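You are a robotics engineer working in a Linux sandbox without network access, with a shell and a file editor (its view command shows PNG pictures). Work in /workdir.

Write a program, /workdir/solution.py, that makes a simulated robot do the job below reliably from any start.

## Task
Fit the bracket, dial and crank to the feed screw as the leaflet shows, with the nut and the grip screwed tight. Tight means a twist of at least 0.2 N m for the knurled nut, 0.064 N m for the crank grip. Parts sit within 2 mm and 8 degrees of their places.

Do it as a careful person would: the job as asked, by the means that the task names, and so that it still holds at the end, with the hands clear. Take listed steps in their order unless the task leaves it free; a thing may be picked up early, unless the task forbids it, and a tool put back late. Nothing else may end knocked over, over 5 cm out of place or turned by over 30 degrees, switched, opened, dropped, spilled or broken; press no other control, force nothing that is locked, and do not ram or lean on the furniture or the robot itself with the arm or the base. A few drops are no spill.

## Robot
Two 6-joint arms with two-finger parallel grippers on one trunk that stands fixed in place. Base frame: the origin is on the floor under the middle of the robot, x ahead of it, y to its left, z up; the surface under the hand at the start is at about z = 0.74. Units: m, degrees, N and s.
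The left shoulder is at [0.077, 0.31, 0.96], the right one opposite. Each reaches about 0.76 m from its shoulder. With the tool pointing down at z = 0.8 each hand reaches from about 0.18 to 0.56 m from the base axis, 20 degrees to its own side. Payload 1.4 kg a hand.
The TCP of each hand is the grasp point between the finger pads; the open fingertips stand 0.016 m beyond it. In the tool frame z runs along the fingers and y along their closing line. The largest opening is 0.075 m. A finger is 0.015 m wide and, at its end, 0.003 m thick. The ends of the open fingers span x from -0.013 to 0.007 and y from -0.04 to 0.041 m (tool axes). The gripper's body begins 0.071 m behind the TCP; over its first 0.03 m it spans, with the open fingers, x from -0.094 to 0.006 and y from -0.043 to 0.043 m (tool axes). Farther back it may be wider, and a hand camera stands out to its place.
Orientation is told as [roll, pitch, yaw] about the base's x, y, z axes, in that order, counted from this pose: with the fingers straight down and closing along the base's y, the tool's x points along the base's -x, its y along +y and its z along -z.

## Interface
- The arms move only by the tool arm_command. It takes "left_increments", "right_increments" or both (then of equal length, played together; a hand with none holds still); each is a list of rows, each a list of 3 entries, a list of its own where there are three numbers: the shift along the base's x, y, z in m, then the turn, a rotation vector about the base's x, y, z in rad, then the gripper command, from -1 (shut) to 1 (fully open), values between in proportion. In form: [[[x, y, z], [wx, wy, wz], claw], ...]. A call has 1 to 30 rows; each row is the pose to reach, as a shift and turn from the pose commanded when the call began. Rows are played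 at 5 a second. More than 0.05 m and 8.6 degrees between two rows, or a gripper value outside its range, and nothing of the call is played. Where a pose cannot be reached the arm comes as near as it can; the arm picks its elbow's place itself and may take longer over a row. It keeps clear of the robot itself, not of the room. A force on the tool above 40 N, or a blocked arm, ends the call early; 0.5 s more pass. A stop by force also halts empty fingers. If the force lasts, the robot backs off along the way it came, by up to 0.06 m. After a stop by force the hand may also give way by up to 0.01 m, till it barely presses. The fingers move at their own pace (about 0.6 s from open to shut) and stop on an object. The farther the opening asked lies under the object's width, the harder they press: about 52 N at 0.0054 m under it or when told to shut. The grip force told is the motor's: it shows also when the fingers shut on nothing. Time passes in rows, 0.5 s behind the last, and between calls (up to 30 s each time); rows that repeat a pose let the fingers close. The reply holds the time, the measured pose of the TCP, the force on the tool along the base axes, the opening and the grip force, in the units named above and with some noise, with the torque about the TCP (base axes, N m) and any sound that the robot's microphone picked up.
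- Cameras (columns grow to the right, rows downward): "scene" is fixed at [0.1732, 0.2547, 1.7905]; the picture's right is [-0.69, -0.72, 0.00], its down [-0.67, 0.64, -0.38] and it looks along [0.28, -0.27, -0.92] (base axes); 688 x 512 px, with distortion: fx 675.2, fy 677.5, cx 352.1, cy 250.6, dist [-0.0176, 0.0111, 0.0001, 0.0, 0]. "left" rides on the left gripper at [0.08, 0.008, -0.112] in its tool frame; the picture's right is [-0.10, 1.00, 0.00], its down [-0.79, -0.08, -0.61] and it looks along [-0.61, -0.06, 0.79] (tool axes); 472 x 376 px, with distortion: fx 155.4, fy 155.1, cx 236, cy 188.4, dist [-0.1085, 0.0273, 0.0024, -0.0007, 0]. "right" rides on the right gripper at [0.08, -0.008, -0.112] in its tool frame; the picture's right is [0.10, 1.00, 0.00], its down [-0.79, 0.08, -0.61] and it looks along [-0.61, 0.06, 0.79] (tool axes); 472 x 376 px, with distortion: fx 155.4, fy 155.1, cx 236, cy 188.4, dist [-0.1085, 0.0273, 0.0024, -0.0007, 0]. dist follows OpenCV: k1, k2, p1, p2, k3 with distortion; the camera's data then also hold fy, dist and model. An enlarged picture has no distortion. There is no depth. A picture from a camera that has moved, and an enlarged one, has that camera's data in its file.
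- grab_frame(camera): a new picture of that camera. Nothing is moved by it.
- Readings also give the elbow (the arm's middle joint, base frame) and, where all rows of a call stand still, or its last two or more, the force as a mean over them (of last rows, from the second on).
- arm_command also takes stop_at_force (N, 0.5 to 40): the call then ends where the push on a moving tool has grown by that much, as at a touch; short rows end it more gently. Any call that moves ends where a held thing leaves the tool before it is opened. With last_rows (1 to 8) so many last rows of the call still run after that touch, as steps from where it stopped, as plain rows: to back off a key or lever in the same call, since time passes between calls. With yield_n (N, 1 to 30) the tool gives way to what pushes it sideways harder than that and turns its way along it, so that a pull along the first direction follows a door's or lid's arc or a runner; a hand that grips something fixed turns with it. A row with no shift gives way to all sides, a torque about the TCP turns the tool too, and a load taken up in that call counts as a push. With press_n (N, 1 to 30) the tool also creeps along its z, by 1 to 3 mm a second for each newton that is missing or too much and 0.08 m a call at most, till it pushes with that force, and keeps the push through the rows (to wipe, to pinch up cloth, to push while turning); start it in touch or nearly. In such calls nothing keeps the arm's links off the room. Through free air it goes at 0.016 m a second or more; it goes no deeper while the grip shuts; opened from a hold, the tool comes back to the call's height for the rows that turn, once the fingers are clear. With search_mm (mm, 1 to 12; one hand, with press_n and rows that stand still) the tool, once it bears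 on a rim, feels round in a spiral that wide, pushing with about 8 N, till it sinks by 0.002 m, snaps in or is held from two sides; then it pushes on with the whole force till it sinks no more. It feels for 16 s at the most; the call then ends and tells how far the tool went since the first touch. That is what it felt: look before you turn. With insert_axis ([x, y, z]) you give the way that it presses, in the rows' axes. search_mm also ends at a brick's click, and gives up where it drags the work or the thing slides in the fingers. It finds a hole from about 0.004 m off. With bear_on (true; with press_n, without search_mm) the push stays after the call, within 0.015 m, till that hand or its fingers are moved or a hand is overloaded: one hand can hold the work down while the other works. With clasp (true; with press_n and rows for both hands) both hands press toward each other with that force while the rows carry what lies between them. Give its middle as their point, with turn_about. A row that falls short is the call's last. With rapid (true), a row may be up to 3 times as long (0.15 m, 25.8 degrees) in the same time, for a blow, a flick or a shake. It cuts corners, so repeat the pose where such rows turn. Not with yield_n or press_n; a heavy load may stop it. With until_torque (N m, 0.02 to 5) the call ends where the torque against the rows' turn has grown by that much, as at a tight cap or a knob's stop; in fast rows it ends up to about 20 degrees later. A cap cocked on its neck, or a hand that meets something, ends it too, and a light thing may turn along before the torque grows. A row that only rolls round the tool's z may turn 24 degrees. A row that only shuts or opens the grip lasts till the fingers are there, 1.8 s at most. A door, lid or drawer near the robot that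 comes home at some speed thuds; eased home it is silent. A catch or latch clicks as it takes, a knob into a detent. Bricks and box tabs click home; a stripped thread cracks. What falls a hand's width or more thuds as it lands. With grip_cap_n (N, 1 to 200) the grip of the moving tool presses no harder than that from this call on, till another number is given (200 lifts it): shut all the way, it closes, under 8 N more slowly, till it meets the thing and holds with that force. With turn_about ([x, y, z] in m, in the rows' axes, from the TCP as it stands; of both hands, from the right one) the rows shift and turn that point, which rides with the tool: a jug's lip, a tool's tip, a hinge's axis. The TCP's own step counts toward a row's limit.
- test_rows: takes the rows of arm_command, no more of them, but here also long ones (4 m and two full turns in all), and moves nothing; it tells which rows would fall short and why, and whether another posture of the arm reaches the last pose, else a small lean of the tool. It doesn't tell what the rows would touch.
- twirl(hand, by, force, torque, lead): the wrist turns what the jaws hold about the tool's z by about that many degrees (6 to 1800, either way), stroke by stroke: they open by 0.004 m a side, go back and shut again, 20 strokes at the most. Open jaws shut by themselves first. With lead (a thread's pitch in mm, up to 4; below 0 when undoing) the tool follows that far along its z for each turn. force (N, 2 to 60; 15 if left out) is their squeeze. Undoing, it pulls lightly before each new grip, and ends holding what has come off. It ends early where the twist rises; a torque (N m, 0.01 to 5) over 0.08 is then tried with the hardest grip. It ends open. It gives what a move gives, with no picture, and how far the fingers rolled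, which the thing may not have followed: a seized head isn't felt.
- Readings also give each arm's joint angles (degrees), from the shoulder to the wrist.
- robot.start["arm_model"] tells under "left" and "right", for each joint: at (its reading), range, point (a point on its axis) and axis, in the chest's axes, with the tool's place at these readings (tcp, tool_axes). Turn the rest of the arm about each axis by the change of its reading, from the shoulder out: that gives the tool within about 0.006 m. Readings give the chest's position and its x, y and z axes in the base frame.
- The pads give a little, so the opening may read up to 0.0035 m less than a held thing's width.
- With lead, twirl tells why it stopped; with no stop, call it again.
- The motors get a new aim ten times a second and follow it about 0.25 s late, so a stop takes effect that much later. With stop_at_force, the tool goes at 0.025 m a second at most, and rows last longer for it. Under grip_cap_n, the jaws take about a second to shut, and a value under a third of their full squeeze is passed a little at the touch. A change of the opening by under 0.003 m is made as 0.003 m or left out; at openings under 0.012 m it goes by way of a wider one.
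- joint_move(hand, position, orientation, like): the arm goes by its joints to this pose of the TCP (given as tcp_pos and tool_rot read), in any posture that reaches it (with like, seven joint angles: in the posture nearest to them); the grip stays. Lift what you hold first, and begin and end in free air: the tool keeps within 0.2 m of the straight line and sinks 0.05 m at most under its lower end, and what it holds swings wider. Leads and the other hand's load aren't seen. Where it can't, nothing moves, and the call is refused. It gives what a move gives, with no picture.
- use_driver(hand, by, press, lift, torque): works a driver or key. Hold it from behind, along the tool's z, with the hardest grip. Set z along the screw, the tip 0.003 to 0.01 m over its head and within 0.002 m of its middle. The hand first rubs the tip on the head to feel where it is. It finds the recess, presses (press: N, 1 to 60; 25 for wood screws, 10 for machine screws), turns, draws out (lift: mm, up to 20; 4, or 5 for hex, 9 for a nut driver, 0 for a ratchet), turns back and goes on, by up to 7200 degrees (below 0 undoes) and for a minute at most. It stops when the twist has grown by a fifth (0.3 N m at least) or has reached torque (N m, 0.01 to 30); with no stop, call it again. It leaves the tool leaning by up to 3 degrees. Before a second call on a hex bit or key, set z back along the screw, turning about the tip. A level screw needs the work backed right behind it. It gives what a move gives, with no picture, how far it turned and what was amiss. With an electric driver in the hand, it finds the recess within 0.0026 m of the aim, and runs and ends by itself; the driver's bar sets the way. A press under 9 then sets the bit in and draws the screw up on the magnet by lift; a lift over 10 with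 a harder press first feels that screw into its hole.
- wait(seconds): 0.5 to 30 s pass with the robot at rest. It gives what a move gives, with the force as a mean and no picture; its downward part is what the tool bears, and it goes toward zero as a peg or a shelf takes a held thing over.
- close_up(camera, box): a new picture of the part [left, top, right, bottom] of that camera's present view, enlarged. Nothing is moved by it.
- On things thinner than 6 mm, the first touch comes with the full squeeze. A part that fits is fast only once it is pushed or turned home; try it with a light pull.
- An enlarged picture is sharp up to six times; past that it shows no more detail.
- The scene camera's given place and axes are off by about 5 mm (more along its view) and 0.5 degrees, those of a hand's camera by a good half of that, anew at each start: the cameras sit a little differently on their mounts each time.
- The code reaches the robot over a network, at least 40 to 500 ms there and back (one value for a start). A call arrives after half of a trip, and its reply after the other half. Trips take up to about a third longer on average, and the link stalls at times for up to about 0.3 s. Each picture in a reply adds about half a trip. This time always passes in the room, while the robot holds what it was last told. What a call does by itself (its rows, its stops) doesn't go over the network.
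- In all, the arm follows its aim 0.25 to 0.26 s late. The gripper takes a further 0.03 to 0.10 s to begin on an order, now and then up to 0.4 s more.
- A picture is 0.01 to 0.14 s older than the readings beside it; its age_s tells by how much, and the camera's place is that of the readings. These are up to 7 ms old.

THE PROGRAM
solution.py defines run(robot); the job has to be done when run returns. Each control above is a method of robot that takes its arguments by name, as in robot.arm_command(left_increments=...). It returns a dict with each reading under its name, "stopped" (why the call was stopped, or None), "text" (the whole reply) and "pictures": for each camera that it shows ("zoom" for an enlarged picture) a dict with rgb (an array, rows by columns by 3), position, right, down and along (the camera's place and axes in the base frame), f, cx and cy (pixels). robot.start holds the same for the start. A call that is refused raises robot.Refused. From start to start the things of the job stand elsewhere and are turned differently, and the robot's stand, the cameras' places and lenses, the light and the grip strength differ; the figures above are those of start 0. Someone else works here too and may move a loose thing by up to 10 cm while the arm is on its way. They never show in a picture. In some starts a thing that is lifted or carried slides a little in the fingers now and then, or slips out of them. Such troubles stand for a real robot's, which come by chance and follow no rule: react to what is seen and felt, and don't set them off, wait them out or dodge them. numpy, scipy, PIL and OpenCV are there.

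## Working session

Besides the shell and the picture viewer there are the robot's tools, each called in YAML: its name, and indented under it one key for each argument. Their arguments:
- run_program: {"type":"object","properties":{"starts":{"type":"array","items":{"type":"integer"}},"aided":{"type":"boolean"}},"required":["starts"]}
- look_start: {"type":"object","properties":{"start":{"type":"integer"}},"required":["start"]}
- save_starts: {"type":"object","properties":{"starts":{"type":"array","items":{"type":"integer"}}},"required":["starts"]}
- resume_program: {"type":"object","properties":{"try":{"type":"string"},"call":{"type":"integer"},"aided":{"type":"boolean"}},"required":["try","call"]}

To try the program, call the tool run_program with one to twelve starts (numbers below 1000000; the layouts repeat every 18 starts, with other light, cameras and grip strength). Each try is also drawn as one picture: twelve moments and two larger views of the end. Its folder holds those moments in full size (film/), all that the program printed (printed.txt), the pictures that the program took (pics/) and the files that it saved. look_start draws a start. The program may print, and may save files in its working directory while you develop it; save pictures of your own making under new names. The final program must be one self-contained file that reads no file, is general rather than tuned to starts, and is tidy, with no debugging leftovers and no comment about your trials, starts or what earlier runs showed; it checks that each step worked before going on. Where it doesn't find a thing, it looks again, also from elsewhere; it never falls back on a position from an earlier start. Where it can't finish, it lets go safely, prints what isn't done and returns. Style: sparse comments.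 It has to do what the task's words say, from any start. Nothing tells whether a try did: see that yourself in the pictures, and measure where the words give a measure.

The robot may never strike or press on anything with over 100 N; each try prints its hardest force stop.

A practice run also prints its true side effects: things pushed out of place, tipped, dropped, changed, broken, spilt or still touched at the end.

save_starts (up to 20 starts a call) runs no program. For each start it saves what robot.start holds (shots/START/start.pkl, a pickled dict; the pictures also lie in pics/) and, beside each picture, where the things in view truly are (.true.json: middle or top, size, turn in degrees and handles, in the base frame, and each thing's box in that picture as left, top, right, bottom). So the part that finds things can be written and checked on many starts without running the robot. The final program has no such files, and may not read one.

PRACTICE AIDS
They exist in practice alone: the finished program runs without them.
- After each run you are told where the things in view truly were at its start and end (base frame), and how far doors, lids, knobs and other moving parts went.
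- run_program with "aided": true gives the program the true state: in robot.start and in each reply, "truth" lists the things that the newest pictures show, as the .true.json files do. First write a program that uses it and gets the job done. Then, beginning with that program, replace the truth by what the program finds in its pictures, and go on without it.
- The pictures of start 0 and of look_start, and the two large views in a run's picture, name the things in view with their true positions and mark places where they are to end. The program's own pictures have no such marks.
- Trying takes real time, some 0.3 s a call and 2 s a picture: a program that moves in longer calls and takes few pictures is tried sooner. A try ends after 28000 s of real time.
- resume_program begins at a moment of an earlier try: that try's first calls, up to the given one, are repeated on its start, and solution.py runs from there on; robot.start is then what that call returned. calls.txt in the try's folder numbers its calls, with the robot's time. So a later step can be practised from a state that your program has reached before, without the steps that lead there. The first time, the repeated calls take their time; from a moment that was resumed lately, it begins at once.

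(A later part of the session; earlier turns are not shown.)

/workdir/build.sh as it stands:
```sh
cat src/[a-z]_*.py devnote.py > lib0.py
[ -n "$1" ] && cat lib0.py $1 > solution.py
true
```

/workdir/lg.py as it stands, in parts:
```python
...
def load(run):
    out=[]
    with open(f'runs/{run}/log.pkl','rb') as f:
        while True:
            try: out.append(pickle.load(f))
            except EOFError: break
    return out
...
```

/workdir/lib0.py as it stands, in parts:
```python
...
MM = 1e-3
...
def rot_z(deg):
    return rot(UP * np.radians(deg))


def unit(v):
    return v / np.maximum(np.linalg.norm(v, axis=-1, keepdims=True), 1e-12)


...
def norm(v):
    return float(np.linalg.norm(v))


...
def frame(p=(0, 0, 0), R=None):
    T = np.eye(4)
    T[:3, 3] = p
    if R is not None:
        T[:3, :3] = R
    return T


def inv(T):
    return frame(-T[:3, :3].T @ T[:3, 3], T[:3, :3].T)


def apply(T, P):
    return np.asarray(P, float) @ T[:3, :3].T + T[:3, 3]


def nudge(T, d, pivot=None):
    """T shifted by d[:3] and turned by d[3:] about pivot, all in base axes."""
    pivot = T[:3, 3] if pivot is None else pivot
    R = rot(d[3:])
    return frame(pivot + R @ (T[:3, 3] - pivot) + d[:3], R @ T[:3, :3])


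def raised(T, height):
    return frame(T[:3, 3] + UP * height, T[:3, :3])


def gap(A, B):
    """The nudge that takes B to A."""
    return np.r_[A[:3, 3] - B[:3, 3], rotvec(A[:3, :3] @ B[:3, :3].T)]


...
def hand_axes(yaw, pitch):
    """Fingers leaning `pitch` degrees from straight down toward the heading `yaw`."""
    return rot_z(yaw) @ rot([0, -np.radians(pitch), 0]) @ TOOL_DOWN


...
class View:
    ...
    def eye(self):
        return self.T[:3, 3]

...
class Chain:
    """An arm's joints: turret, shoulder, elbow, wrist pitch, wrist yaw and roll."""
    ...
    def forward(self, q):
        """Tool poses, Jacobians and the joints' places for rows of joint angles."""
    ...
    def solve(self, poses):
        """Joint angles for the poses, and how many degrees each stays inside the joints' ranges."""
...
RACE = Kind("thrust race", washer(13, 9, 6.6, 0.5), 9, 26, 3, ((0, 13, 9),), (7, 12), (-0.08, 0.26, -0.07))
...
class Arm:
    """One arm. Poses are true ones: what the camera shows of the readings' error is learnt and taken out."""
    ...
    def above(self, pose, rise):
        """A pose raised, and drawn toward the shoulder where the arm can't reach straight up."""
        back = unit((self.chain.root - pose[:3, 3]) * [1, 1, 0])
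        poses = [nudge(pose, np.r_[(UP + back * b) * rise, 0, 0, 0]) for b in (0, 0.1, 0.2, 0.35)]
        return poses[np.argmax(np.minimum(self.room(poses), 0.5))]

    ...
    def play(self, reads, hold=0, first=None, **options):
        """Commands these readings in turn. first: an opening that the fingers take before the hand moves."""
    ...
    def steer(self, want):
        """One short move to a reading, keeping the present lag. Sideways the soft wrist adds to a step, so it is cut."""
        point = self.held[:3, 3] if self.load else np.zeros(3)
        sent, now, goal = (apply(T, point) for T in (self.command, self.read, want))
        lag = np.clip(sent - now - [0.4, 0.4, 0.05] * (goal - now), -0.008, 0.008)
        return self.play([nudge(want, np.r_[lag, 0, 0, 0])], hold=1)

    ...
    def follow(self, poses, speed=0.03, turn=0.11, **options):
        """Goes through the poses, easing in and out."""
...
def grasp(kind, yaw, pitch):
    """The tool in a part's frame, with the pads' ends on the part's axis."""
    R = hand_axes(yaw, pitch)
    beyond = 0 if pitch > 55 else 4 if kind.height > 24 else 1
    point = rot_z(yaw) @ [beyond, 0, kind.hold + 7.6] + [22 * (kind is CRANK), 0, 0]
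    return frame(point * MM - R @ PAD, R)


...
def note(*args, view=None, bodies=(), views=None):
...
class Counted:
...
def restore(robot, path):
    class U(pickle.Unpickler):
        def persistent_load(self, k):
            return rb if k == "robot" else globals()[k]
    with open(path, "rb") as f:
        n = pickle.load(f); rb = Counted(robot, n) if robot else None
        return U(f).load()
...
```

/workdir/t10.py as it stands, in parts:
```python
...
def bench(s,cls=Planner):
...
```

```bash
cd /workdir && cat lg.py && cat src/b_kin.py && ls shots | head -30 | tr '\n' ' '
```

```text
import pickle, numpy as np, cv2
exec(open('lib0.py').read(), globals())
def load(run):
    out=[]
    with open(f'runs/{run}/log.pkl','rb') as f:
        while True:
            try: out.append(pickle.load(f))
            except EOFError: break
    return out
SH={k.name:k.shape for k in KINDS}|{"BOARD":BOARD,"SCREW":SCREW}
def shp(n): return hand(n) if isinstance(n,(int,np.integer)) else SH.get(n)
def locates(run):
    L=load(run); raw={r[1]:r for r in L if r[0]=='view'}
    for r in L:
        if r[0]!='locate': continue
        _,cnt,fn,vs,name,guesses,reach,spr,others,hinge,least,out=r
        def mk(vs=vs):
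            res=[]
            for uid,T,cov in vs:
                _,_,jpg,f,c,dist,read=raw[uid]
                v=View(dict(rgb=cv2.imdecode(jpg,1),position=read[:3,3],right=read[:3,0],down=read[:3,1],along=read[:3,2],f=f[0],fy=f[1],cx=c[0],cy=c[1],dist=dist))
                v.T=T; v.covers=[(shp(n),P) for n,P in cov if shp(n) is not None]; res.append(v)
            return res
        yield dict(cnt=cnt,fn=fn,views=mk,name=name,guesses=guesses,reach=reach,spread=spr,others=[(shp(n),P) for n,P in others if shp(n) is not None],othern=others,hinge=hinge,least=least,T=out[0],support=out[1],uids=[v[0] for v in vs])
def side_view(v,T,zs,rs):
    """picture laid on the plane through the axis facing the eye"""
    eye=apply(inv(T),v.eye); d=unit(eye*[1,1,0]); s=np.cross(UP,d)
    P=apply(T,(rs[None,:,None]*s+zs[:,None,None]*UP)*MM)
    v.img=v.rgb.astype(np.float32)
    return v.sample(v.project(P)).clip(0,255).astype(np.uint8), np.degrees(np.arctan2(eye[2]-zs.mean()*MM,norm(eye[:2])))


class Chain:
    """An arm's joints: turret, shoulder, elbow, wrist pitch, wrist yaw and roll."""

    JOINTS = [0, 1, 3, 4, 5, 6]

    def __init__(self, start, side):
        model = start["arm_model"][side]
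        chest = frame(start["chest position"], square(np.transpose(start["chest axes"])))
        self.at = np.radians(model["at"])[self.JOINTS]
        self.low, self.high = np.radians(model["range"])[self.JOINTS].T
        self.points = apply(chest, model["point"])[self.JOINTS]
        self.axes = unit(np.array(model["axis"])[self.JOINTS] @ chest[:3, :3].T)
        self.tool = chest @ frame(model["tcp"], square(np.transpose(model["tool_axes"])))
        self.root = self.points[0]

    @cached_property
    def table(self):
        """Postures to start solving from, and a tree to find the nearest."""
        q = np.random.default_rng(0).uniform(np.maximum(self.low, [-1.9, -9, 0.6, -9, 0.25, -9]),
                                             np.minimum(self.high, [1.9, 9, 9, 9, 2.9, 9]), (20000, 6))
        T, _, joints = self.forward(q)
        ahead = ((joints[:, 3] - self.root) * (joints[:, 1] - self.root))[:, :2].sum(1) > 0
        return q[ahead], cKDTree(self.marks(T[ahead]))

    @staticmethod
    def marks(T):
        return np.c_[T[:, :3, 3] - 0.17 * T[:, :3, 2], 0.1 * T[:, :3, 1], 0.15 * T[:, :3, 2]]

    def forward(self, q):
        """Tool poses, Jacobians and the joints' places for rows of joint angles."""
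        R, t = np.tile(np.eye(3), (len(q), 1, 1)), np.zeros((len(q), 3))
        points, axes = [], []
        for point, axis, angle in zip(self.points, self.axes, (q - self.at).T):
            points.append(R @ point + t)
            axes.append(R @ axis)
            R = R @ rot(angle[:, None] * axis)
            t = points[-1] - R @ point
        T = np.tile(np.eye(4), (len(q), 1, 1))
        T[:, :3, :3], T[:, :3, 3] = R @ self.tool[:3, :3], R @ self.tool[:3, 3] + t
        points, axes = np.stack(points, 1), np.stack(axes, 1)
        J = np.concatenate([np.cross(axes, T[:, None, :3, 3] - points), axes], 2)
        return T, J.transpose(0, 2, 1), points

    def solve(self, poses):
        """Joint angles for the poses, and how many degrees each stays inside the joints' ranges."""
        poses = np.reshape(poses, (-1, 4, 4))
        postures, tree = self.table
        q = postures[tree.query(self.marks(poses))[1]]
        size, todo = np.zeros(len(q)), np.arange(len(q))
        for _ in range(16):
            T, J, _ = self.forward(q[todo])
            goal = poses[todo]
            miss = np.c_[goal[:, :3, 3] - T[:, :3, 3], rotvec(goal[:, :3, :3] @ T[:, :3, :3].transpose(0, 2, 1))]
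            size[todo] = np.linalg.norm(miss * [1, 1, 1, 0.2, 0.2, 0.2], axis=1)
            Jt = J.transpose(0, 2, 1)
            step = (Jt @ np.linalg.solve(J @ Jt + 1e-6 * np.eye(6), miss[..., None]))[..., 0]
            q[todo] += step / np.maximum(1, np.abs(step).max(1) / 0.4)[:, None]
            q[:, 2] = np.maximum(q[:, 2], np.radians(STRAIGHT_ELBOW + 3))
            todo = todo[size[todo] > 1e-6]
            if not len(todo):
                break
        room = np.minimum(q - self.low, self.high - q)
        room[:, 2] = np.minimum(room[:, 2], 4.5 * (1 - np.cos((q[:, 2] - np.radians(STRAIGHT_ELBOW)) / 2)))
        return np.clip(q, self.low, self.high), np.where(size < 1e-4, np.degrees(room.min(1)), -1 - size / 0.003)

    def limb(self, q):
        """Balls (x, y, z, radius) that fill the forearm and the wrist's motors, for rows of joint angles."""
        _, J, joints = self.forward(q)
        elbow, wrist, knuckle = joints[:, 2:3], joints[:, 3:4], joints[:, 4:5]
        out = J[:, None, 3:, 4] * np.sign(self.axes[4] @ (self.points[4] - self.points[5]))
        P = np.concatenate([knuckle + out * [[0.005], [0.035]], elbow + (wrist - elbow) * np.linspace(0, 1, 6)[:, None]], 1)
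        return np.dstack([P, np.full(P.shape[:2], 0.045)])

    def balls(self, q, opening):
        """The same for the whole of hand and forearm."""
        T, hand = self.forward(q)[0], hand_balls(opening)
        P = hand[:, :3] @ T[:, :3, :3].transpose(0, 2, 1) + T[:, None, :3, 3]
        return np.concatenate([np.dstack([P, np.tile(hand[:, 3], (len(q), 1))]), self.limb(q)], 1)
0 1 10 1000 1001 1002 11 12 13 14 15 16 17 18 19 2 28 3 4 5 6 7 8 9 
```

```bash
cd /workdir && cat > t33.py <<'EOF'
exec(open('lg.py').read())
import sys
run=sys.argv[1]; a,b=int(sys.argv[2]),int(sys.argv[3])
job=restore(None,f'runs/{run}/state_p0_0.pkl')
ch={x.side:x.chain for x in job.arms}
np.set_printoptions(precision=2,suppress=True,linewidth=200)
for r in load(run):
    if r[0]=='play' and a<=r[1]<=b and r[2]=='steer':
        _,cnt,fn,side,(c0,r0,t0),reads,hold,first,c1,r1,t1,F,M,w,ld=r
        q=np.degrees(ch[side].solve([c0,r0,c1,r1])[0])
        print(cnt,'q',q[3].round(0),'dcmd',q[2]-q[0],'dread',q[3]-q[1],'lag',q[2]-q[3])
EOF
python3 t33.py 044_start118 51 63
```

```text
51 q [ 16.  49.  43.  59.  58. -43.] dcmd [ 0.27 -0.37  1.92 -2.09  0.08  0.48] dread [0.18 0.62 0.47 0.03 0.   0.49] lag [-0.02 -0.11 -0.52 -1.2  -1.28  0.37]
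51 q [ 16.  50.  39.  60.  58. -43.] dcmd [ 0.17  2.04 -4.56  2.42  0.09  0.17] dread [ 0.2   1.55 -4.21  1.03  0.01  0.3 ] lag [-0.05  0.38 -0.86  0.2  -1.21  0.25]
53 q [ 16.  50.  41.  59.  58. -42.] dcmd [ 0.15 -1.33  3.5  -2.3   0.08  0.16] dread [ 0.16 -0.05  1.86 -0.35  0.07  0.19] lag [-0.09 -0.75  0.38 -1.44 -1.2   0.15]
53 q [ 16.  50.  38.  60.  58. -42.] dcmd [ 0.05  1.35 -3.64  2.27  0.03  0.05] dread [ 0.04  0.16 -2.31  0.57 -0.03  0.07] lag [-0.08  0.44 -0.95  0.25 -1.14  0.13]
55 q [ 16.  50.  40.  59.  58. -42.] dcmd [-0.08 -1.45  3.72 -2.45 -0.2   0.03] dread [ 0.03  0.17  1.53 -0.04  0.01  0.03] lag [-0.17 -1.02  0.9  -1.97 -1.3   0.15]
55 q [ 16.  51.  37.  61.  58. -42.] dcmd [-0.03  1.52 -4.05  2.54 -0.02 -0.03] dread [-0.03  0.83 -3.59  1.12  0.03 -0.01] lag [-0.17 -0.34  0.44 -0.54 -1.35  0.14]
57 q [ 16.  50.  40.  60.  58. -42.] dcmd [-0.02 -1.48  3.5  -2.02  0.01 -0.02] dread [-0.05 -0.87  3.31 -0.78  0.02  0.04] lag [-0.11 -0.78  0.25 -1.56 -1.3   0.11]
57 q [ 16.  51.  37.  60.  58. -42.] dcmd [ 0.01  1.65 -4.15  2.5   0.    0.01] dread [-0.02  0.75 -3.27  0.84 -0.08 -0.06] lag [-0.09  0.12 -0.63  0.1  -1.21  0.17]
59 q [ 16.  50.  40.  60.  58. -42.] dcmd [ 0.02 -1.3   3.26 -1.79  0.19 -0.11] dread [-0.06 -0.36  2.36 -0.19  0.09 -0.01] lag [-0.01 -0.76  0.12 -1.42 -1.11  0.06]
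59 q [ 16.  51.  37.  61.  58. -42.] dcmd [ 0.01  1.41 -3.5   2.09  0.    0.01] dread [-0.05  0.66 -3.09  0.79 -0.12 -0.03] lag [ 0.04 -0.02 -0.29 -0.12 -0.99  0.1 ]
61 q [ 16.  50.  40.  60.  58. -42.] dcmd [-0.11 -1.52  3.62 -2.02  0.   -0.16] dread [-0.02 -0.63  2.79 -0.55  0.05 -0.02] lag [-0.04 -0.6  -0.11 -1.25 -1.   -0.06]
61 q [ 16.  51.  37.  61.  58. -42.] dcmd [-0.11  1.5  -3.82  2.39 -0.06 -0.11] dread [-0.05  0.51 -3.07  0.88  0.07  0.06] lag [-0.09  0.39 -0.86  0.27 -1.13 -0.24]
63 q [ 16.  50.  40.  60.  58. -42.] dcmd [-0.09 -1.11  2.99 -1.65  0.1  -0.19] dread [-0.05 -0.55  2.9  -0.59  0.09 -0.04] lag [-0.08 -0.12 -0.94 -0.73 -0.97 -0.32]
63 q [ 16.  51.  35.  62.  58. -42.] dcmd [-0.09  1.96 -4.87  2.96 -0.05 -0.09] dread [-0.01  1.33 -4.67  1.77 -0.03 -0.04] lag [-0.16  0.5  -1.14  0.46 -0.99 -0.37]
```

```bash
cd /workdir && cat > t34.py <<'EOF'
exec(open('lg.py').read())
import sys,glob
np.set_printoptions(precision=2,suppress=True,linewidth=200)
rows=[]
for run in ['038_start54','044_start113','044_start109','044_start118','044_start117']:
    job=restore(None,f'runs/{run}/state_p0_0.pkl')
    ch={x.side:x.chain for x in job.arms}
    errs=[]
    for f in sorted(glob.glob(f'runs/{run}/state_p*_0.pkl')):
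        j=restore(None,f)
        for a in j.arms: errs.append(gap(a.chain.forward(a.q[None])[0][0],a.read))
    print(run,'model mismatch mm',np.abs(errs).max(0)[:3]*1e3,np.degrees(np.abs(errs).max(0)[3:]))
    for r in load(run):
        if r[0]=='play' and r[2]=='steer':
            _,cnt,fn,side,(c0,r0,t0),reads,hold,first,c1,r1,t1,F,M,w,ld=r
            q=ch[side].solve([c0,r0,c1,r1])[0]
            T,J,_=ch[side].forward(q[3:])
            R=T[:,:3,:3]
            weight = -(J[:, 2] + np.cross(J[:, 3:], (R @ [-0.02, 0, -0.11])[..., None], axis=1)[:, 2])
            rows.append(dict(run=run,side=side,cnt=cnt,q=q,J=J[0],w=weight[0],ld=ld,F=F,T=T[0]))
pickle.dump(rows,open('steer2.pkl','wb'))
Q=np.degrees([r['q'] for r in rows]); W=np.array([r['w'] for r in rows])
d=Q[:,3]-Q[:,1]; lag=Q[:,2]-Q[:,3]
print(len(rows))
runs=np.array([r['run'][-3:]+r['side'][0] for r in rows])
for j in range(6):
    print('joint',j)
    for g in sorted(set(runs)):
        m=runs==g
        up=m&(d[:,j]>0.25); dn=m&(d[:,j]<-0.25)
        if up.sum()>4 and dn.sum()>4: print('  ',g,'up %.2f±%.2f (%d)  down %.2f±%.2f (%d)'%(np.median(lag[up,j]),lag[up,j].std(),up.sum(),np.median(lag[dn,j]),lag[dn,j].std(),dn.sum()),end=';')
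    print()
EOF
python3 t34.py
```

```text
038_start54 model mismatch mm [1.04 1.29 1.17] [0.29 0.36 0.17]
044_start113 model mismatch mm [2.77 1.28 3.94] [0.23 0.81 0.31]
044_start109 model mismatch mm [1.59 1.7  1.2 ] [0.34 0.4  0.26]
044_start118 model mismatch mm [2.32 0.74 2.13] [0.15 0.38 0.3 ]
044_start117 model mismatch mm [1.73 1.09 1.23] [0.3  0.43 0.41]
1873
joint 0
   t54r up 0.16±0.07 (12)  down 0.06±0.13 (21);
joint 1
   109l up -0.01±0.30 (108)  down -2.69±1.23 (74);   109r up 0.14±1.08 (54)  down -0.54±0.74 (15);   113r up 0.22±0.25 (32)  down -0.20±0.23 (21);   117l up 0.12±0.21 (91)  down -0.90±0.38 (38);   118r up 0.17±0.22 (136)  down -0.13±0.43 (24);   t54r up 0.27±0.16 (105)  down -0.13±0.19 (16);
joint 2
   109l up 0.25±2.01 (260)  down -0.12±0.40 (10);   109r up 0.84±1.16 (48)  down 0.03±1.69 (31);   113l up -0.80±0.84 (154)  down -0.76±1.17 (22);   113r up 0.23±0.57 (78)  down -0.01±0.68 (23);   117l up 0.30±0.65 (176)  down -0.22±0.35 (11);   117r up 0.21±0.31 (33)  down -0.19±0.29 (11);   118l up -0.30±0.29 (9)  down -0.63±0.56 (9);   118r up -0.14±0.51 (236)  down -0.52±0.70 (42);   t54l up 0.18±0.28 (33)  down -0.33±0.23 (6);   t54r up 0.05±0.33 (176)  down -0.09±0.24 (32);
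joint 3
   109r up 0.00±1.62 (21)  down -1.85±1.24 (66);   113r up -0.21±0.73 (7)  down -0.93±0.52 (76);   118r up 0.37±0.98 (22)  down -0.53±0.74 (275);   t54r up 0.23±0.64 (15)  down -0.75±0.60 (203);
joint 4
   t54r up 0.76±0.51 (12)  down 0.71±0.94 (18);
joint 5
   118r up -0.09±0.33 (8)  down -1.70±0.61 (9);   t54r up 0.58±0.27 (11)  down -0.32±0.22 (5);
```

```bash
cd /workdir && awk '/CHECKPOINT p6_0/,/CHECKPOINT p7_0/' runs/044_start109/notes.txt | grep -v "  sight\|first, seat\|look\|travel\|glide" | cut -c1-125 | head -64
```

```text
26s CHECKPOINT p6_0 call 362 t 523.0
26s PLAN crank  right 11.2 pitch 45.0 90.2 90.1
26s measure crank 0 (0.752 0.900) [-0.3 -152.5 7.0] 0.017 -89.7 #137
26s moved [-2.0 -2.3 2.5 -0.0 2.7 0.1]
26s width 21.9 22.3
26s STOPPED 375 stopped in row 7 (right hand): the held thing left the tool; the commanded pose is now the measured one
26s TROUBLE Lost the crank has left the fingers
26s    TRUE crank arm [-4.0 -162.0 13.0] foot/top [7.0 19.0] tilt 0 yaw -97.0
26s CHECKPOINT p6_1 call 375 t 550.3
28s measure crank 0 (0.721 0.836 0.898) [-2.6 -148.7 7.0] 0.007 -97.0 #139
28s spot crank 0.386 0.898 0.934 0.007
28s PLAN crank  right 11.0 pitch 45.0 83.0 90.1
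28s measure crank 0 (0.384 0.868) [-3.1 -151.4 7.0] 0.034 -96.6 #141
28s moved [-0.4 -2.7 -0.0 -0.0 0.0 0.4]
29s held 0.772 [-0.5 0.4 0.5 0.1 -0.0 0.0] at [-3.4 -151.0 7.3] 0.199 #142
29s width 21.9 22.5
29s held 0.912 [0.5 0.8 0.3 -0.1 0.0 0.0] at [-4.9 -150.6 38.9] 0.159 #143
29s grasp miss [-0.4 0.3 0.3 -0.1 -0.3 -0.3]
29s watch 90 1.572 0.979 0.272
29s held 0.850 [0.5 -1.5 -0.3 -0.0 0.0 -0.0] at [1.0 -1.6 202.1] 0.398 #146 #147
29s    TRUE crank arm [1.0 -15.0 208.0] foot/top [202.0 214.0] tilt 0 yaw -90.0
30s held 0.841 [-0.4 -0.5 -0.4 -0.1 0.0 -0.0] at [2.5 0.8 204.3] 0.497 #148 #149
30s    TRUE crank arm [2.0 -12.0 210.0] foot/top [204.0 217.0] tilt 0 yaw -90.0
30s held 0.852 [-0.1 0.0 0.1 0.0 0.0 -0.0] at [2.8 2.3 208.2] 0.479 #150 #151
30s    TRUE crank arm [3.0 -11.0 214.0] foot/top [208.0 220.0] tilt 1 yaw -90.0
30s BLOCKED False 0.171 3.643
31s held 0.825 [-0.8 0.4 -0.1 0.2 -0.0 -0.0] at [1.8 3.0 210.7] 0.584 #152 #153
31s    TRUE crank arm [2.0 -10.0 217.0] foot/top [210.0 223.0] tilt 1 yaw -90.0
31s held 0.830 [-1.0 0.4 -0.3 -0.0 -0.0 0.0] at [-0.1 1.4 210.9] 0.221 #154 #155
31s    TRUE crank arm [0.0 -12.0 217.0] foot/top [211.0 223.0] tilt 0 yaw -90.0
31s BLOCKED False 0.171 1.369
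31s held 0.771 [-0.9 1.1 0.2 -0.2 -0.0 0.0] at [1.2 2.2 208.3] 0.386 #156 #157
31s    TRUE crank arm [1.0 -11.0 214.0] foot/top [208.0 220.0] tilt 0 yaw -90.0
31s SHORT 423 right row 1 (row 1: the arm can't take that pose from this posture; short by 0.004 m and 0.0 degrees)
31s held 0.805 [-0.1 0.0 -0.1 -0.0 -0.0 -0.0] at [2.9 0.5 208.4] 0.487 #158 #159
31s    TRUE crank arm [3.0 -13.0 214.0] foot/top [208.0 221.0] tilt 0 yaw -90.0
31s BLOCKED False 0.171 2.950
31s SHORT 428 right row 1 (row 1: the arm can't take that pose from this posture; short by 0.004 m and 0.0 degrees)
32s held 0.849 [0.6 -0.8 0.1 0.2 -0.0 0.0] at [2.0 0.2 203.3] 0.375 #160 #161
32s    TRUE crank arm [2.0 -13.0 209.0] foot/top [203.0 216.0] tilt 1 yaw -90.0
32s SHORT 432 right row 1 (row 1: the arm can't take that pose from this posture; short by 0.004 m and 0.0 degrees)
32s held 0.865 [1.1 -0.9 0.1 0.0 -0.0 0.0] at [2.7 0.5 203.6] 0.172 #162 #163
32s    TRUE crank arm [3.0 -13.0 210.0] foot/top [203.0 216.0] tilt 0 yaw -90.0
32s BLOCKED False 0.171 2.710
32s held 0.883 [0.4 -0.6 -0.5 -0.2 -0.0 0.0] at [1.7 0.7 205.8] 0.176 #164 #165
32s    TRUE crank arm [2.0 -13.0 212.0] foot/top [206.0 218.0] tilt 0 yaw -90.0
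33s held 0.850 [-0.2 -0.1 0.0 0.1 -0.0 0.0] at [1.4 1.5 207.3] 0.067 #166 #167
33s    TRUE crank arm [1.0 -12.0 213.0] foot/top [207.0 220.0] tilt 0 yaw -90.0
33s BLOCKED False 0.171 2.075
33s held 0.799 [-0.4 0.5 0.3 0.4 -0.0 -0.0] at [1.1 1.7 206.4] 0.314 #168 #169
33s    TRUE crank arm [1.0 -12.0 212.0] foot/top [206.0 218.0] tilt 0 yaw -90.0
33s SHORT 451 right row 1 (row 1: the arm can't take that pose from this posture; short by 0.004 m and 0.0 degrees)
33s held 0.876 [-0.5 1.6 0.5 -0.1 -0.0 0.0] at [2.2 2.4 200.7] 0.195 #170 #171
33s    TRUE crank arm [2.0 -11.0 207.0] foot/top [200.0 213.0] tilt 0 yaw -90.0
33s BLOCKED False 0.171 3.268
33s TROUBLE Trouble the crank won't go down
33s    TRUE crank arm [2.0 -11.0 207.0] foot/top [200.0 213.0] tilt 0 yaw -90.0
33s CHECKPOINT p6_2 call 453 t 647.4
34s held 0.908 [2.0 0.3 0.5 0.1 -0.0 -0.0] at [-6.8 -151.2 25.2] 0.801 #173
34s measure crank 0 (0.476 0.433 0.846) [-3.5 -148.4 7.0] 0.019 -96.9 #174
34s    TRUE crank arm [-5.0 -164.0 13.0] foot/top [7.0 19.0] tilt 0 yaw -97.0
36s measure crank 0 (0.876) [-3.5 -150.9 7.0] 0.005 -97.0 #176
36s spot crank 0.319 0.876 0.815 0.005
36s PLAN crank  right 11.1 pitch 45.0 83.0 90.1
```

```bash
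cd /workdir && python3 t33.py 044_start109 147 163 | cut -c1-170; awk '/CHECKPOINT p6_1/,/CHECKPOINT p6_2/' runs/044_start109/notes.txt | grep "glide" | sed -n 6,22p | cut -c1-110
```

```text
147 q [ 37.  55.  33.  61.  57. -44.] dcmd [ 0.05 -1.15  3.17 -2.29 -0.14  0.19] dread [ 0.02  0.74  0.34  0.62  0.01 -0.11] lag [ 0.03 -1.78  2.89 -2.85 -0.17  0.58]
147 q [ 37.  58.  26.  64.  57. -44.] dcmd [ 0.1   2.61 -6.5   3.83  0.06  0.1 ] dread [ 0.11  2.45 -7.    2.77  0.04  0.16] lag [ 0.03 -1.62  3.38 -1.8  -0.16  0.52]
149 q [ 37.  55.  32.  61.  58. -44.] dcmd [ 0.04 -2.09  5.08 -3.11 -0.06  0.07] dread [ 0.07 -1.86  5.74 -1.8   0.03  0.1 ] lag [-0.02 -1.42  1.96 -2.66 -0.31  0.37]
149 q [ 37.  59.  22.  65.  58. -43.] dcmd [  0.02   4.84 -11.22   6.37   0.01   0.02] dread [  0.02   3.86 -10.49   4.04   0.03   0.26] lag [-0.01 -0.44  1.23 -0.34 -0.3
151 q [ 37.  56.  31.  62.  58. -43.] dcmd [-0.02 -3.18  7.12 -3.9  -0.01 -0.06] dread [ 0.09 -2.42  6.78 -2.59 -0.01 -0.03] lag [-0.13 -0.19 -0.48 -0.71 -0.35 -0.  ]
151 q [ 37.  60.  20.  67.  58. -43.] dcmd [ -0.08   6.22 -13.09   7.91  -0.04  -0.08] dread [ -0.06   4.06 -10.67   4.71   0.01  -0.03] lag [-0.15  1.96 -2.89  2.49 -0.4
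153 q [ 37.  58.  26.  65.  58. -43.] dcmd [-0.02 -4.52  9.02 -5.29  0.13 -0.13] dread [ 0.02 -1.39  4.52 -0.92 -0.03 -0.17] lag [-0.21 -0.27 -0.22 -0.97 -0.28 -0.15]
153 q [ 37.  62.  17.  70.  58. -43.] dcmd [-0.09 -0.62 -1.55  2.22 -0.05 -0.09] dread [-0.14  4.53 -9.24  5.01 -0.   -0.06] lag [-0.16 -5.42  7.47 -3.75 -0.32 -0.18]
155 q [ 37.  61.  17.  69.  58. -43.] dcmd [-0.13  4.61 -6.76  2.22 -0.1  -0.12] dread [-0.15  1.29 -1.96  1.11 -0.05 -0.12] lag [-0.16  0.07  0.23 -0.42 -0.45 -0.36]
155 q [ 37.  59.  24.  66.  58. -43.] dcmd [-0.03 -4.1   9.52 -5.41 -0.01 -0.03] dread [ 0.03 -1.97  6.4  -2.71  0.13  0.07] lag [-0.22 -2.05  3.34 -3.12 -0.59 -0.45]
155 q [ 37.  62.  17.  69.  58. -43.] dcmd [ -0.03   4.07 -10.15   6.09  -0.01  -0.03] dread [-0.02  2.5  -6.88  2.83 -0.05 -0.03] lag [-0.23 -0.48  0.08  0.15 -0.55 -0.4
157 q [ 37.  58.  26.  66.  58. -43.] dcmd [-0.14 -3.44  8.38 -4.99 -0.19 -0.05] dread [-0.21 -1.53  5.22 -1.18 -0.07 -0.17] lag [-0.15 -0.46 -0.14 -1.56 -0.67 -0.4 ]
157 q [ 37.  63.  17.  69.  58. -44.] dcmd [ 0.16  4.77 -8.46  5.07  0.67  0.29] dread [ 0.01  4.3  -8.59  3.51 -0.   -0.11] lag [0. 0. 0. 0. 0. 0.]
159 q [ 37.  62.  18.  69.  57. -44.] dcmd [-0.08  1.74  0.    1.76 -0.69 -0.21] dread [-0.04  1.67 -2.6   1.76 -0.47 -0.15] lag [-0.01  2.84 -0.7   2.29 -0.27 -0.23]
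159 q [ 37.  61.  22.  67.  57. -44.] dcmd [ 0.06 -4.12  4.36 -5.2   0.03  0.06] dread [-0.13 -0.99  4.3  -1.42 -0.17 -0.15] lag [ 0.19 -0.3  -0.63 -1.49 -0.06 -0.03]
159 q [ 37.  62.  18.  68.  57. -44.] dcmd [-0.09  1.49 -3.78  2.56  0.15  0.01] dread [ 0.09  1.2  -4.41  1.07  0.09 -0.02] lag [0. 0. 0. 0. 0. 0.]
161 q [ 37.  58.  27.  64.  57. -44.] dcmd [ 0.12 -3.64  8.3  -4.74  0.01 -0.08] dread [ 0.04 -2.11  6.23 -2.4  -0.01 -0.08] lag [ 0.02 -0.06 -1.01 -0.89  0.01 -0.16]
161 q [ 37.  61.  20.  67.  57. -44.] dcmd [ 0.06  2.67 -6.2   3.43 -0.    0.09] dread [ 0.08  2.61 -7.21  2.54  0.01 -0.06] lag [0. 0. 0. 0. 0. 0.]
163 q [ 37.  58.  27.  64.  57. -44.] dcmd [ 0.11 -3.67  8.12 -4.46  0.08  0.08] dread [ 0.08 -1.47  4.86 -1.54 -0.06 -0.11] lag [ 0.03 -1.1   1.07 -1.94  0.16  0.07]
163 q [ 37.  61.  18.  68.  57. -44.] dcmd [  0.03   4.9  -10.8    6.78   0.02   0.03] dread [ 0.08  2.96 -8.5   3.54  0.11  0.04] lag [-0.02  0.84 -1.23  1.3   0.07  0.0
29s   glide 0.205 [1.5 3.1 6.4 1.2 -0.9 -0.3] [1.3 2.4 5.0] [8.4 4.0 -0.4]
29s   glide 0.218 [-3.0 -1.6 -6.1 0.1 0.4 -0.3] [-2.0 -0.3 -0.9] [-5.9 -4.0 -2.3]
30s   glide 0.206 [3.9 3.2 7.8 1.5 -1.3 -0.1] [3.0 3.3 6.8] [7.1 4.8 -0.6]
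30s   glide 0.222 [-3.4 -2.6 -9.0 -0.1 0.6 0.1] [-1.8 -0.4 -2.0] [-4.8 -3.9 -2.9]
30s   glide 0.210 [3.1 0.7 7.5 1.1 -0.9 0.1] [3.1 1.9 6.2] [7.9 5.5 0.1]
30s   glide 0.225 [-2.7 -2.9 -7.1 -0.1 0.6 0.1] [-0.7 -1.1 -0.8] [-2.7 -3.2 -1.5]
31s   glide 0.214 [3.9 1.2 6.1 1.1 -1.1 0.0] [4.1 1.4 5.8] [-1.3 -1.3 -3.0]
31s   glide 0.225 [-1.4 -1.0 -5.8 0.0 0.3 0.1] [1.4 0.1 0.1] [-1.8 -2.4 -0.6]
31s   glide 0.222 [-0.6 -1.1 -1.6 0.4 -0.1 0.3] [1.4 0.3 -0.8] [-1.2 -0.7 0.7]
31s   glide 0.209 [2.1 0.9 6.6 1.5 -1.5 0.4] [3.6 1.7 6.3] [6.4 5.1 -0.9]
31s   glide 0.222 [-2.0 -2.1 -7.1 0.2 0.2 0.4] [0.9 -0.6 -0.5] [-2.4 -1.8 -0.7]
31s   glide 0.209 [3.4 3.0 8.4 1.7 -1.7 0.5] [4.7 3.7 8.5] [5.6 4.0 -1.3]
31s   glide 0.219 [-1.0 0.4 -0.5 0.5 -0.4 0.3] [2.5 2.5 1.0] [-1.8 -0.9 -0.4]
31s   glide 0.207 [1.2 3.2 7.5 1.5 -1.9 0.2] [4.1 5.5 9.0] [5.0 4.3 -0.8]
32s   glide 0.206 [2.4 3.6 6.8 1.2 -1.7 0.1] [4.5 3.5 7.9] [0.7 -0.9 -3.2]
32s   glide 0.206 [1.5 1.8 7.0 1.1 -1.6 -0.1] [3.7 2.6 7.5] [8.3 5.4 -0.2]
32s   glide 0.220 [-2.4 -1.8 -7.1 -0.1 0.0 -0.1] [1.0 0.3 0.5] [-2.9 -2.6 -1.6]
```

```bash
cd /workdir && cat > e30.py <<'EOF'


def steer2(self, want, flip, lam=1.5, tol=(0.4, 0.4, 1.2, 0.6)):
    lever = self.read[:3, :3] @ self.held[:3, 3]
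    J = self.chain.forward(self.q[None])[1][0]
    at = np.eye(6); at[:3, 3:] = np.cross(lever, np.eye(3))
    at /= np.r_[np.array(tol[:3]) * MM, np.radians([tol[3]] * 3)][:, None]
    A = at @ J
    dq = np.linalg.solve(A.T @ A + np.eye(6) / np.radians(lam) ** 2, A.T @ at @ gap(want, self.read))
    way = np.tanh(dq / np.radians(0.15))
    dc = dq + flip * FR * np.abs(way) * (np.sign(way) - self.slack)
    q0 = self.q
    self.slack = np.clip(self.slack + dc / FR, -1, 1)
    self.play([nudge(self.command, J @ dc)], hold=1)
    moved = self.q - q0
    self.slack = np.where(np.abs(moved) > np.radians(0.15), np.sign(moved), self.slack)

FR = np.radians([0.05, 0.3, 0.2, 0.6, 0.6, 0.45])
POSTS = [("right", 0.48, -0.02, 90), ("right", 0.48, 0.06, 80), ("right", 0.56, -0.09, 65), ("right", 0.56, -0.09, 30), ("right", 0.46, -0.1, 40),
         ("left", 0.56, 0.0, -35), ("left", 0.54, 0.2, -10), ("left", 0.46, 0.02, -60)]
def run(robot):
    robot = Counted(robot)
    arms = {s: Arm(robot, s) for s in ("left", "right")}
    rng = np.random.default_rng(1)
    out = []
    home = {s: frame([0.29, 0.43 * a.sign, 1.05], hand_axes(10 * a.sign, 15)) for s, a in arms.items()}
    for s, a in arms.items(): a.follow([home[s]])
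    last = None
    for side, x, y, h in POSTS:
        arm = arms[side]
        if last and last != side: arms[last].follow([raised(arms[last].pose, 0.03), home[last]])
        last = side
        G = grasp(RACE, 0, 45)
        arm.held = inv(G)
        base = frame([x, y, 0.965], rot_z(h))
        while np.degrees(arm.chain.solve([raised(base, 0.02) @ G])[0][0, 2]) < 22:
            base = nudge(base, np.r_[unit((arm.chain.root - base[:3, 3]) * [1, 1, 0]) * 0.002, 0, 0, 0])
        offs = rng.normal(size=(2, 3, 2)) * np.array([2.5, 1.2, 0.7])[:, None] * MM
        for trial in range(2):
            for variant in range(3):
                arm.follow([raised(base, 0.045) @ G, raised(base, 0.02) @ G], hold=2)
                c = arm.chain.solve([raised(base, 0.045) @ G, raised(base, 0.02) @ G])[0]
                arm.slack = np.clip((c[1] - c[0]) / FR, -1, 1)
                o = np.cumsum(offs[trial], 0)
                for k, (z, i) in enumerate([(15, 0), (10, 0), (6, 0), (6, 0), (6, 1), (6, 1), (1, 2), (-4, 2), (-9, 2), (-14, 2)]):
                    want = nudge(base, np.r_[o[i], z * MM, 0, 0, 0]) @ G
                    before = arm.command, arm.read, arm.q
                    if variant == 0:
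                        arm.load = type("L", (), dict(kind=RACE, pose=None))
                        arm.steer(want); arm.load = None
                    else:
                        steer2(arm, want, 0.8 * (variant - 1))
                    out.append(dict(side=side, post=(x, y, h), trial=trial, variant=variant, k=k, before=before, after=(arm.command, arm.read, arm.q), want=want, held=arm.held))
    pickle.dump((out, {s: a.chain for s, a in arms.items()} and robot.start), open("bench.pkl", "wb"))
EOF
python3 - <<'EOF'
import re
s=open('/workdir/e30.py').read()
s=s.replace('pickle.dump((out, {s: a.chain for s, a in arms.items()} and robot.start), open("bench.pkl", "wb"))','pickle.dump((out, {k: v for k, v in robot.start.items() if k != "pictures"}), open("bench.pkl", "wb"))')
open('/workdir/e30.py','w').write(s)
EOF
sh build.sh e30.py
```

```text
(no output)
```

run_program:
  starts: [118,113]

```text
start 118: the program ran to its end; ended at 624 s after 531 calls; force stops 0; side effects: none; picture: runs/045_start118/film.png
truly, at the start (base frame, m): thrust race middle [0.465, 0.025, 0.766], turned -90.0 degrees; thrust race middle [0.465, 0.085, 0.766], turned -90.0 degrees; screw bracket middle [0.395, -0.065, 0.761], turned 95.0 degrees; dial hub middle [0.599, 0.207, 0.768], turned -16.0 degrees; graduated dial middle [0.503, 0.201, 0.764], turned 172.0 degrees; fibre washer middle [0.465, -0.195, 0.764], turned -90.0 degrees; crank arm middle [0.58, -0.249, 0.768], turned -90.0 degrees; black washer middle [0.465, -0.26, 0.764], turned -90.0 degrees; knurled nut middle [0.528, -0.477, 0.747], turned 59.0 degrees; crank grip middle [0.58, -0.355, 0.788], turned -90.0 degrees; feed screw middle [0.58, -0.085, 0.845], turned -90.0 degrees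; feed screw board middle [0.545, -0.085, 0.758], turned -90.0 degrees
truly, at the end (base frame, m): thrust race middle [0.465, 0.025, 0.766], turned -90.0 degrees; thrust race middle [0.465, 0.085, 0.766], turned -90.0 degrees; screw bracket middle [0.395, -0.065, 0.761], turned 95.0 degrees; dial hub middle [0.599, 0.207, 0.768], turned -16.0 degrees; graduated dial middle [0.503, 0.201, 0.764], turned 172.0 degrees; fibre washer middle [0.465, -0.195, 0.764], turned -90.0 degrees; crank arm middle [0.58, -0.249, 0.768], turned -90.0 degrees; black washer middle [0.465, -0.26, 0.764], turned -90.0 degrees; knurled nut middle [0.528, -0.477, 0.747], turned 59.0 degrees; crank grip middle [0.58, -0.355, 0.788], turned -90.0 degrees; feed screw middle [0.58, -0.085, 0.845], turned -90.0 degrees; feed screw board middle [0.545, -0.085, 0.758], turned -90.0 degrees; leaflet middle [0.851, -0.06, 0.873], turned -80.0 degrees

start 113: the program ran to its end; ended at 621 s after 531 calls; force stops 0; side effects: none; picture: runs/045_start113/film.png
truly, at the start (base frame, m): thrust race middle [0.465, 0.125, 0.766], turned -90.0 degrees; thrust race middle [0.465, 0.185, 0.766], turned -90.0 degrees; screw bracket middle [0.439, 0.032, 0.765], turned 53.0 degrees; dial hub middle [0.626, 0.231, 0.768], turned -4.0 degrees; graduated dial middle [0.472, 0.302, 0.764], turned 38.0 degrees; fibre washer middle [0.465, -0.095, 0.764], turned -90.0 degrees; crank arm middle [0.58, -0.148, 0.768], turned -90.0 degrees; black washer middle [0.465, -0.16, 0.764], turned -90.0 degrees; knurled nut middle [0.434, -0.309, 0.763], turned 101.0 degrees; crank grip middle [0.58, -0.255, 0.788], turned -90.0 degrees
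truly, at the end (base frame, m): thrust race middle [0.465, 0.125, 0.766], turned -90.0 degrees; thrust race middle [0.465, 0.185, 0.766], turned -90.0 degrees; screw bracket middle [0.439, 0.032, 0.765], turned 53.0 degrees; dial hub middle [0.626, 0.231, 0.768], turned -4.0 degrees; graduated dial middle [0.472, 0.302, 0.764], turned 38.0 degrees; fibre washer middle [0.465, -0.095, 0.764], turned -90.0 degrees; crank arm middle [0.58, -0.148, 0.768], turned -90.0 degrees; black washer middle [0.465, -0.16, 0.764], turned -90.0 degrees; knurled nut middle [0.434, -0.309, 0.763], turned 101.0 degrees; crank grip middle [0.58, -0.255, 0.788], turned -90.0 degrees; feed screw middle [0.58, 0.015, 0.845], turned -90.0 degrees; feed screw board middle [0.545, 0.015, 0.758], turned -90.0 degrees; leaflet middle [0.815, -0.097, 0.873], turned -89.0 degrees
```

```bash
cd /workdir && cat > t35.py <<'EOF'
exec(open('lib0.py').read())
import sys
np.set_printoptions(precision=1,suppress=True,linewidth=200)
D=[]
for run in sys.argv[1:]:
    out,start=pickle.load(open(f'runs/{run}/bench.pkl','rb'))
    for r in out:
        r['err']=(apply(r['after'][1],r['held'][:3,3])-apply(r['want'],r['held'][:3,3]))*1e3
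        r['rot']=np.degrees(norm(gap(r['after'][1],r['want'])[3:]))
        r['run']=run; D.append(r)
V=sorted({r['variant'] for r in D})
for p in dict.fromkeys((r['side'],r['post']) for r in D):
    S=[r for r in D if (r['side'],r['post'])==p]
    print(p[0][0],p[1],'elbow %.0f'%np.degrees(np.median([r['after'][2][2] for r in S])),end=' | ')
    for v in V:
        E=np.array([np.r_[norm(r['err'][:2]),abs(r['err'][2]),r['rot']] for r in S if r['variant']==v]).reshape(-1,10,3)
        print('v%d aim %.1f desc %.1f/%.1f z %.1f/%.1f r %.1f |'%(v,np.sqrt((E[:,[3,5],0]**2).mean()),np.sqrt((E[:,6:,0]**2).mean()),E[:,6:,0].max(),np.sqrt((E[:,2:,1]**2).mean()),E[:,2:,1].max(),E[:,6:,2].mean()),end=' ')
    print()
for v in V:
    E=np.array([norm(r['err'][:2]) for r in D if r['variant']==v]).reshape(-1,10)
    print(v,np.sqrt((E**2).mean(0)).round(2).tolist())
EOF
python3 t35.py 045_start118 045_start113
```

```text
r (0.48, -0.02, 90) elbow 55 | v0 aim 0.5 desc 0.7/1.3 z 1.2/3.0 r 0.8 | v1 aim 0.8 desc 0.8/1.2 z 1.7/3.6 r 0.7 | v2 aim 0.7 desc 0.7/1.3 z 1.6/4.6 r 0.8 | 
r (0.48, 0.06, 80) elbow 52 | v0 aim 1.9 desc 1.0/2.9 z 2.0/4.9 r 0.8 | v1 aim 1.8 desc 1.0/2.1 z 2.2/5.1 r 0.8 | v2 aim 1.4 desc 1.0/1.8 z 2.1/4.0 r 0.8 | 
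r (0.56, -0.09, 65) elbow 55 | v0 aim 1.1 desc 0.7/1.7 z 1.7/4.0 r 0.9 | v1 aim 0.6 desc 0.9/1.7 z 1.4/2.8 r 0.7 | v2 aim 1.6 desc 1.4/4.2 z 1.7/5.5 r 0.8 | 
r (0.56, -0.09, 30) elbow 75 | v0 aim 1.0 desc 1.0/1.8 z 1.5/3.4 r 0.6 | v1 aim 0.7 desc 0.7/1.3 z 1.9/4.6 r 0.4 | v2 aim 0.9 desc 1.0/2.1 z 1.1/2.3 r 0.5 | 
r (0.46, -0.1, 40) elbow 102 | v0 aim 0.6 desc 0.9/2.0 z 1.0/3.0 r 0.8 | v1 aim 1.0 desc 0.7/1.6 z 1.4/3.7 r 0.4 | v2 aim 0.7 desc 0.8/1.3 z 0.8/1.6 r 0.5 | 
l (0.56, 0.0, -35) elbow 57 | v0 aim 0.7 desc 0.7/1.2 z 1.4/4.1 r 0.9 | v1 aim 0.9 desc 0.8/1.7 z 2.2/4.1 r 0.7 | v2 aim 1.0 desc 1.2/2.3 z 1.9/4.4 r 0.7 | 
l (0.54, 0.2, -10) elbow 92 | v0 aim 0.7 desc 1.0/1.9 z 1.0/2.6 r 0.6 | v1 aim 1.1 desc 0.9/1.7 z 1.3/3.2 r 0.4 | v2 aim 1.0 desc 1.1/2.6 z 1.4/4.2 r 0.5 | 
l (0.46, 0.02, -60) elbow 87 | v0 aim 0.7 desc 0.9/1.9 z 1.1/2.7 r 0.5 | v1 aim 0.8 desc 0.7/1.3 z 1.5/2.8 r 0.4 | v2 aim 0.9 desc 0.9/2.0 z 0.7/1.7 r 0.6 | 
0 [1.75, 1.31, 0.92, 1.04, 1.18, 0.96, 1.18, 0.78, 0.62, 0.82]
1 [1.07, 1.15, 1.0, 1.12, 0.88, 0.93, 0.85, 0.77, 0.81, 0.84]
2 [0.85, 1.08, 0.93, 1.0, 0.96, 1.12, 1.37, 0.99, 0.97, 0.77]
```

```bash
cd /workdir && cat > t36.py <<'EOF'
exec(open('lib0.py').read())
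import sys
np.set_printoptions(precision=2,suppress=True,linewidth=200,sign=' ')
out,start=pickle.load(open('runs/045_start118/bench.pkl','rb'))
ch={s:Chain(start,s) for s in ('left','right')}
for r in out:
    if r['post']==(0.56,-0.09,30) and r['trial']==0 and r['variant']>0:
        c=ch[r['side']]; c0,r0,q0=r['before']; c1,r1,q1=r['after']
        J=c.forward(q0[None])[1][0]
        dc=np.degrees(np.linalg.solve(J,gap(c1,c0))); lag=np.degrees(np.linalg.solve(J,gap(c1,r1)))
        e=(apply(r1,r['held'][:3,3])-apply(r['want'],r['held'][:3,3]))*1e3
        print(r['variant'],r['k'],'dc',dc,'dq',np.degrees(q1-q0).round(1),'lag',lag,'e',e.round(1))
EOF
python3 t36.py
```

```text
1 0 dc [-0.44 -0.23  1.21 -0.7   0.04 -0.04] dq [-0.4  0.   1.  -0.4  0.   0. ] lag [-0.06 -0.43  0.74 -0.99  0.41  0.33] e [-0.1  0.6 -0.7]
1 1 dc [-0.05 -0.16  1.2  -1.15  0.04 -0.01] dq [-0.1  0.   0.9 -0.9  0.   0. ] lag [-0.03 -0.61  1.06 -1.33  0.35  0.25] e [ 0.1 -0.3  0.1]
1 2 dc [ 0.03 -0.18  1.23 -1.22 -0.04 -0.07] dq [ 0.1 -0.3  2.  -1.9  0.1  0. ] lag [-0.04 -0.41  0.13 -0.56  0.27  0.2 ] e [-0.4 -0.3 -2.4]
1 3 dc [-0.   -0.37  0.28 -0.43 -0.06 -0.01] dq [ 0.1 -0.2  0.  -0.2  0.1  0. ] lag [-0.15 -0.6   0.44 -0.87  0.11  0.22] e [-0.2  0.5 -0.3]
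1 4 dc [-0.1  -0.17  0.3  -0.37 -0.13  0.03] dq [-0.2 -0.4  0.8 -0.9  0.   0. ] lag [-0.06 -0.4  -0.14 -0.23  0.1   0.25] e [ 0.5 -0.8 -0.6]
1 5 dc [ 0.08 -0.07 -0.02  0.07 -0.04  0.05] dq [ 0.1 -0.1  0.1  0.   0.   0. ] lag [-0.07 -0.24 -0.32 -0.02 -0.01  0.29] e [ 0.2 -0.2  0.7]
1 6 dc [-0.02  0.23  0.65 -0.37 -0.1   0.01] dq [ 0.   0.   0.6 -0.2  0.   0.1] lag [-0.06 -0.18 -0.03 -0.48 -0.06  0.17] e [-0.5 -0.4  1.6]
1 7 dc [ 0.01  0.33  0.85 -1.03 -0.07 -0.12] dq [ 0.   0.1  0.8 -1.1 -0.1  0. ] lag [-0.1   0.15 -0.05 -0.42 -0.18  0.05] e [ 0.   0.2  3.2]
1 8 dc [-0.04  0.39  1.   -1.   -0.1  -0.12] dq [ 0.   0.4  0.9 -0.8  0.1  0. ] lag [-0.14  0.16  0.02 -0.44 -0.21 -0.02] e [ 0.1  0.4  0.9]
1 9 dc [-0.04  0.13  1.02 -1.02 -0.05 -0.09] dq [-0.1  0.2  0.5 -0.6 -0.1  0. ] lag [-0.1   0.05  0.47 -0.85 -0.29 -0.1 ] e [ 0.5 -0.5  1.4]
2 0 dc [-0.45 -0.42  0.85 -0.72 -0.39 -0.31] dq [-0.4 -0.3  0.6 -0.4 -0.1 -0.1] lag [ 0.01 -0.41  0.07 -0.8  -0.1  -0.03] e [-0.2 -0.4 -0.4]
2 1 dc [ 0.05 -0.03  1.07 -1.12 -0.03 -0.14] dq [ 0.  -0.3  1.6 -1.7  0.   0.1] lag [ 0.   -0.18 -0.42 -0.2  -0.16 -0.18] e [ 0.3  0.4  0.5]
2 2 dc [-0.03  0.04  0.88 -0.75 -0.06 -0.08] dq [ 0.   0.   0.9 -0.6  0.  -0.1] lag [ 0.03 -0.1  -0.38 -0.37 -0.21 -0.2 ] e [-0.3 -0.5  0.6]
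2 3 dc [ 0.04 -0.14  0.43 -0.57 -0.04 -0.01] dq [ 0.   0.  -0.2  0.   0.   0. ] lag [ 0.02 -0.31  0.37 -1.08 -0.26 -0.26] e [ 0.1  0.1  1.8]
2 4 dc [-0.01 -0.08  0.88 -0.59 -0.05 -0.05] dq [ 0.   0.   0.7 -0.8  0.   0. ] lag [-0.01 -0.34  0.41 -0.79 -0.31 -0.33] e [ 0.   0.2 -1.3]
2 5 dc [-0.03 -0.25  0.2  -0.19 -0.03 -0.05] dq [-0.1 -0.1  0.   0.   0.   0. ] lag [ 0.02 -0.59  0.68 -1.05 -0.3  -0.33] e [ 0.2 -0.3 -1. ]
2 6 dc [ 0.03 -0.12  0.95 -0.69 -0.01 -0.05] dq [ 0.1  0.   0.9 -0.6  0.   0. ] lag [-0.06 -0.64  0.67 -1.05 -0.41 -0.44] e [-0.2  0.6 -0.2]
2 7 dc [-0.1   0.15  0.96 -0.98 -0.08 -0.1 ] dq [-0.1  0.   1.  -1.2  0.   0. ] lag [-0.02 -0.5   0.55 -0.84 -0.38 -0.46] e [ 0.4 -0.2  0.2]
2 8 dc [ 0.06  0.19  0.98 -0.94 -0.01 -0.04] dq [ 0.1  0.1  1.5 -1.3  0.   0. ] lag [-0.05 -0.24 -0.07 -0.36 -0.4  -0.47] e [-0.7  0.2 -1.6]
2 9 dc [-0.06  0.18  0.67 -0.88 -0.   -0.01] dq [ 0.   0.   0.6 -0.8  0.   0. ] lag [-0.1  -0.17  0.14 -0.67 -0.39 -0.48] e [-0.5  0.2  0.7]
```

```bash
cd /workdir && python3 - <<'EOF'
s=open('/workdir/e30.py').read()
s=s.replace("def steer2(self, want, flip, lam=1.5, tol=(0.4, 0.4, 1.2, 0.6)):","def steer2(self, want, flip, hold=1, lam=1.5, tol=(0.4, 0.4, 1.2, 0.6)):")
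s=s.replace("J @ dc)], hold=1)","J @ dc)], hold=hold)")
a=s.index("POSTS = "); b=s.index("def run")
s=s[:a]+'''POSTS = [("right", 0.46, 0.06, 90, 24), ("right", 0.52, -0.06, 80, 34), ("right", 0.56, -0.09, 65, 42), ("right", 0.54, -0.09, 30, 90),
         ("left", 0.54, 0.0, -70, 28), ("left", 0.56, 0.0, -60, 40)]
'''+s[b:]
s=s.replace("for side, x, y, h in POSTS:","for side, x, y, h, el in POSTS:")
s=s.replace("""        while np.degrees(arm.chain.solve([raised(base, 0.02) @ G])[0][0, 2]) < 22:
            base = nudge(base, np.r_[unit((arm.chain.root - base[:3, 3]) * [1, 1, 0]) * 0.002, 0, 0, 0])
""","""        base = nudge(base, np.r_[unit((arm.chain.root - base[:3, 3]) * [1, 1, 0]) * 0.05, 0, 0, 0])
        while np.degrees(arm.chain.solve([raised(base, 0.02) @ G])[0][0, 2]) > el + 2:
            base = nudge(base, np.r_[unit((arm.chain.root - base[:3, 3]) * [1, 1, 0]) * -0.001, 0, 0, 0])
        note(side, base[:3, 3])
""")
s=s.replace("for variant in range(3):","for variant in range(4):").replace("steer2(arm, want, 0.8 * (variant - 1))","steer2(arm, want, *[0, (0, 1), (0, 4), (0.4, 1, 1.0)][variant])")
s=s.replace("raised(base, 0.045) @ G","arm.above(raised(base, 0.02) @ G, 0.025)").replace("[x, y, 0.965]","[x, y, 0.97]")
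open('/workdir/e30.py','w').write(s)
EOF
sh build.sh e30.py
```

```text
(no output)
```

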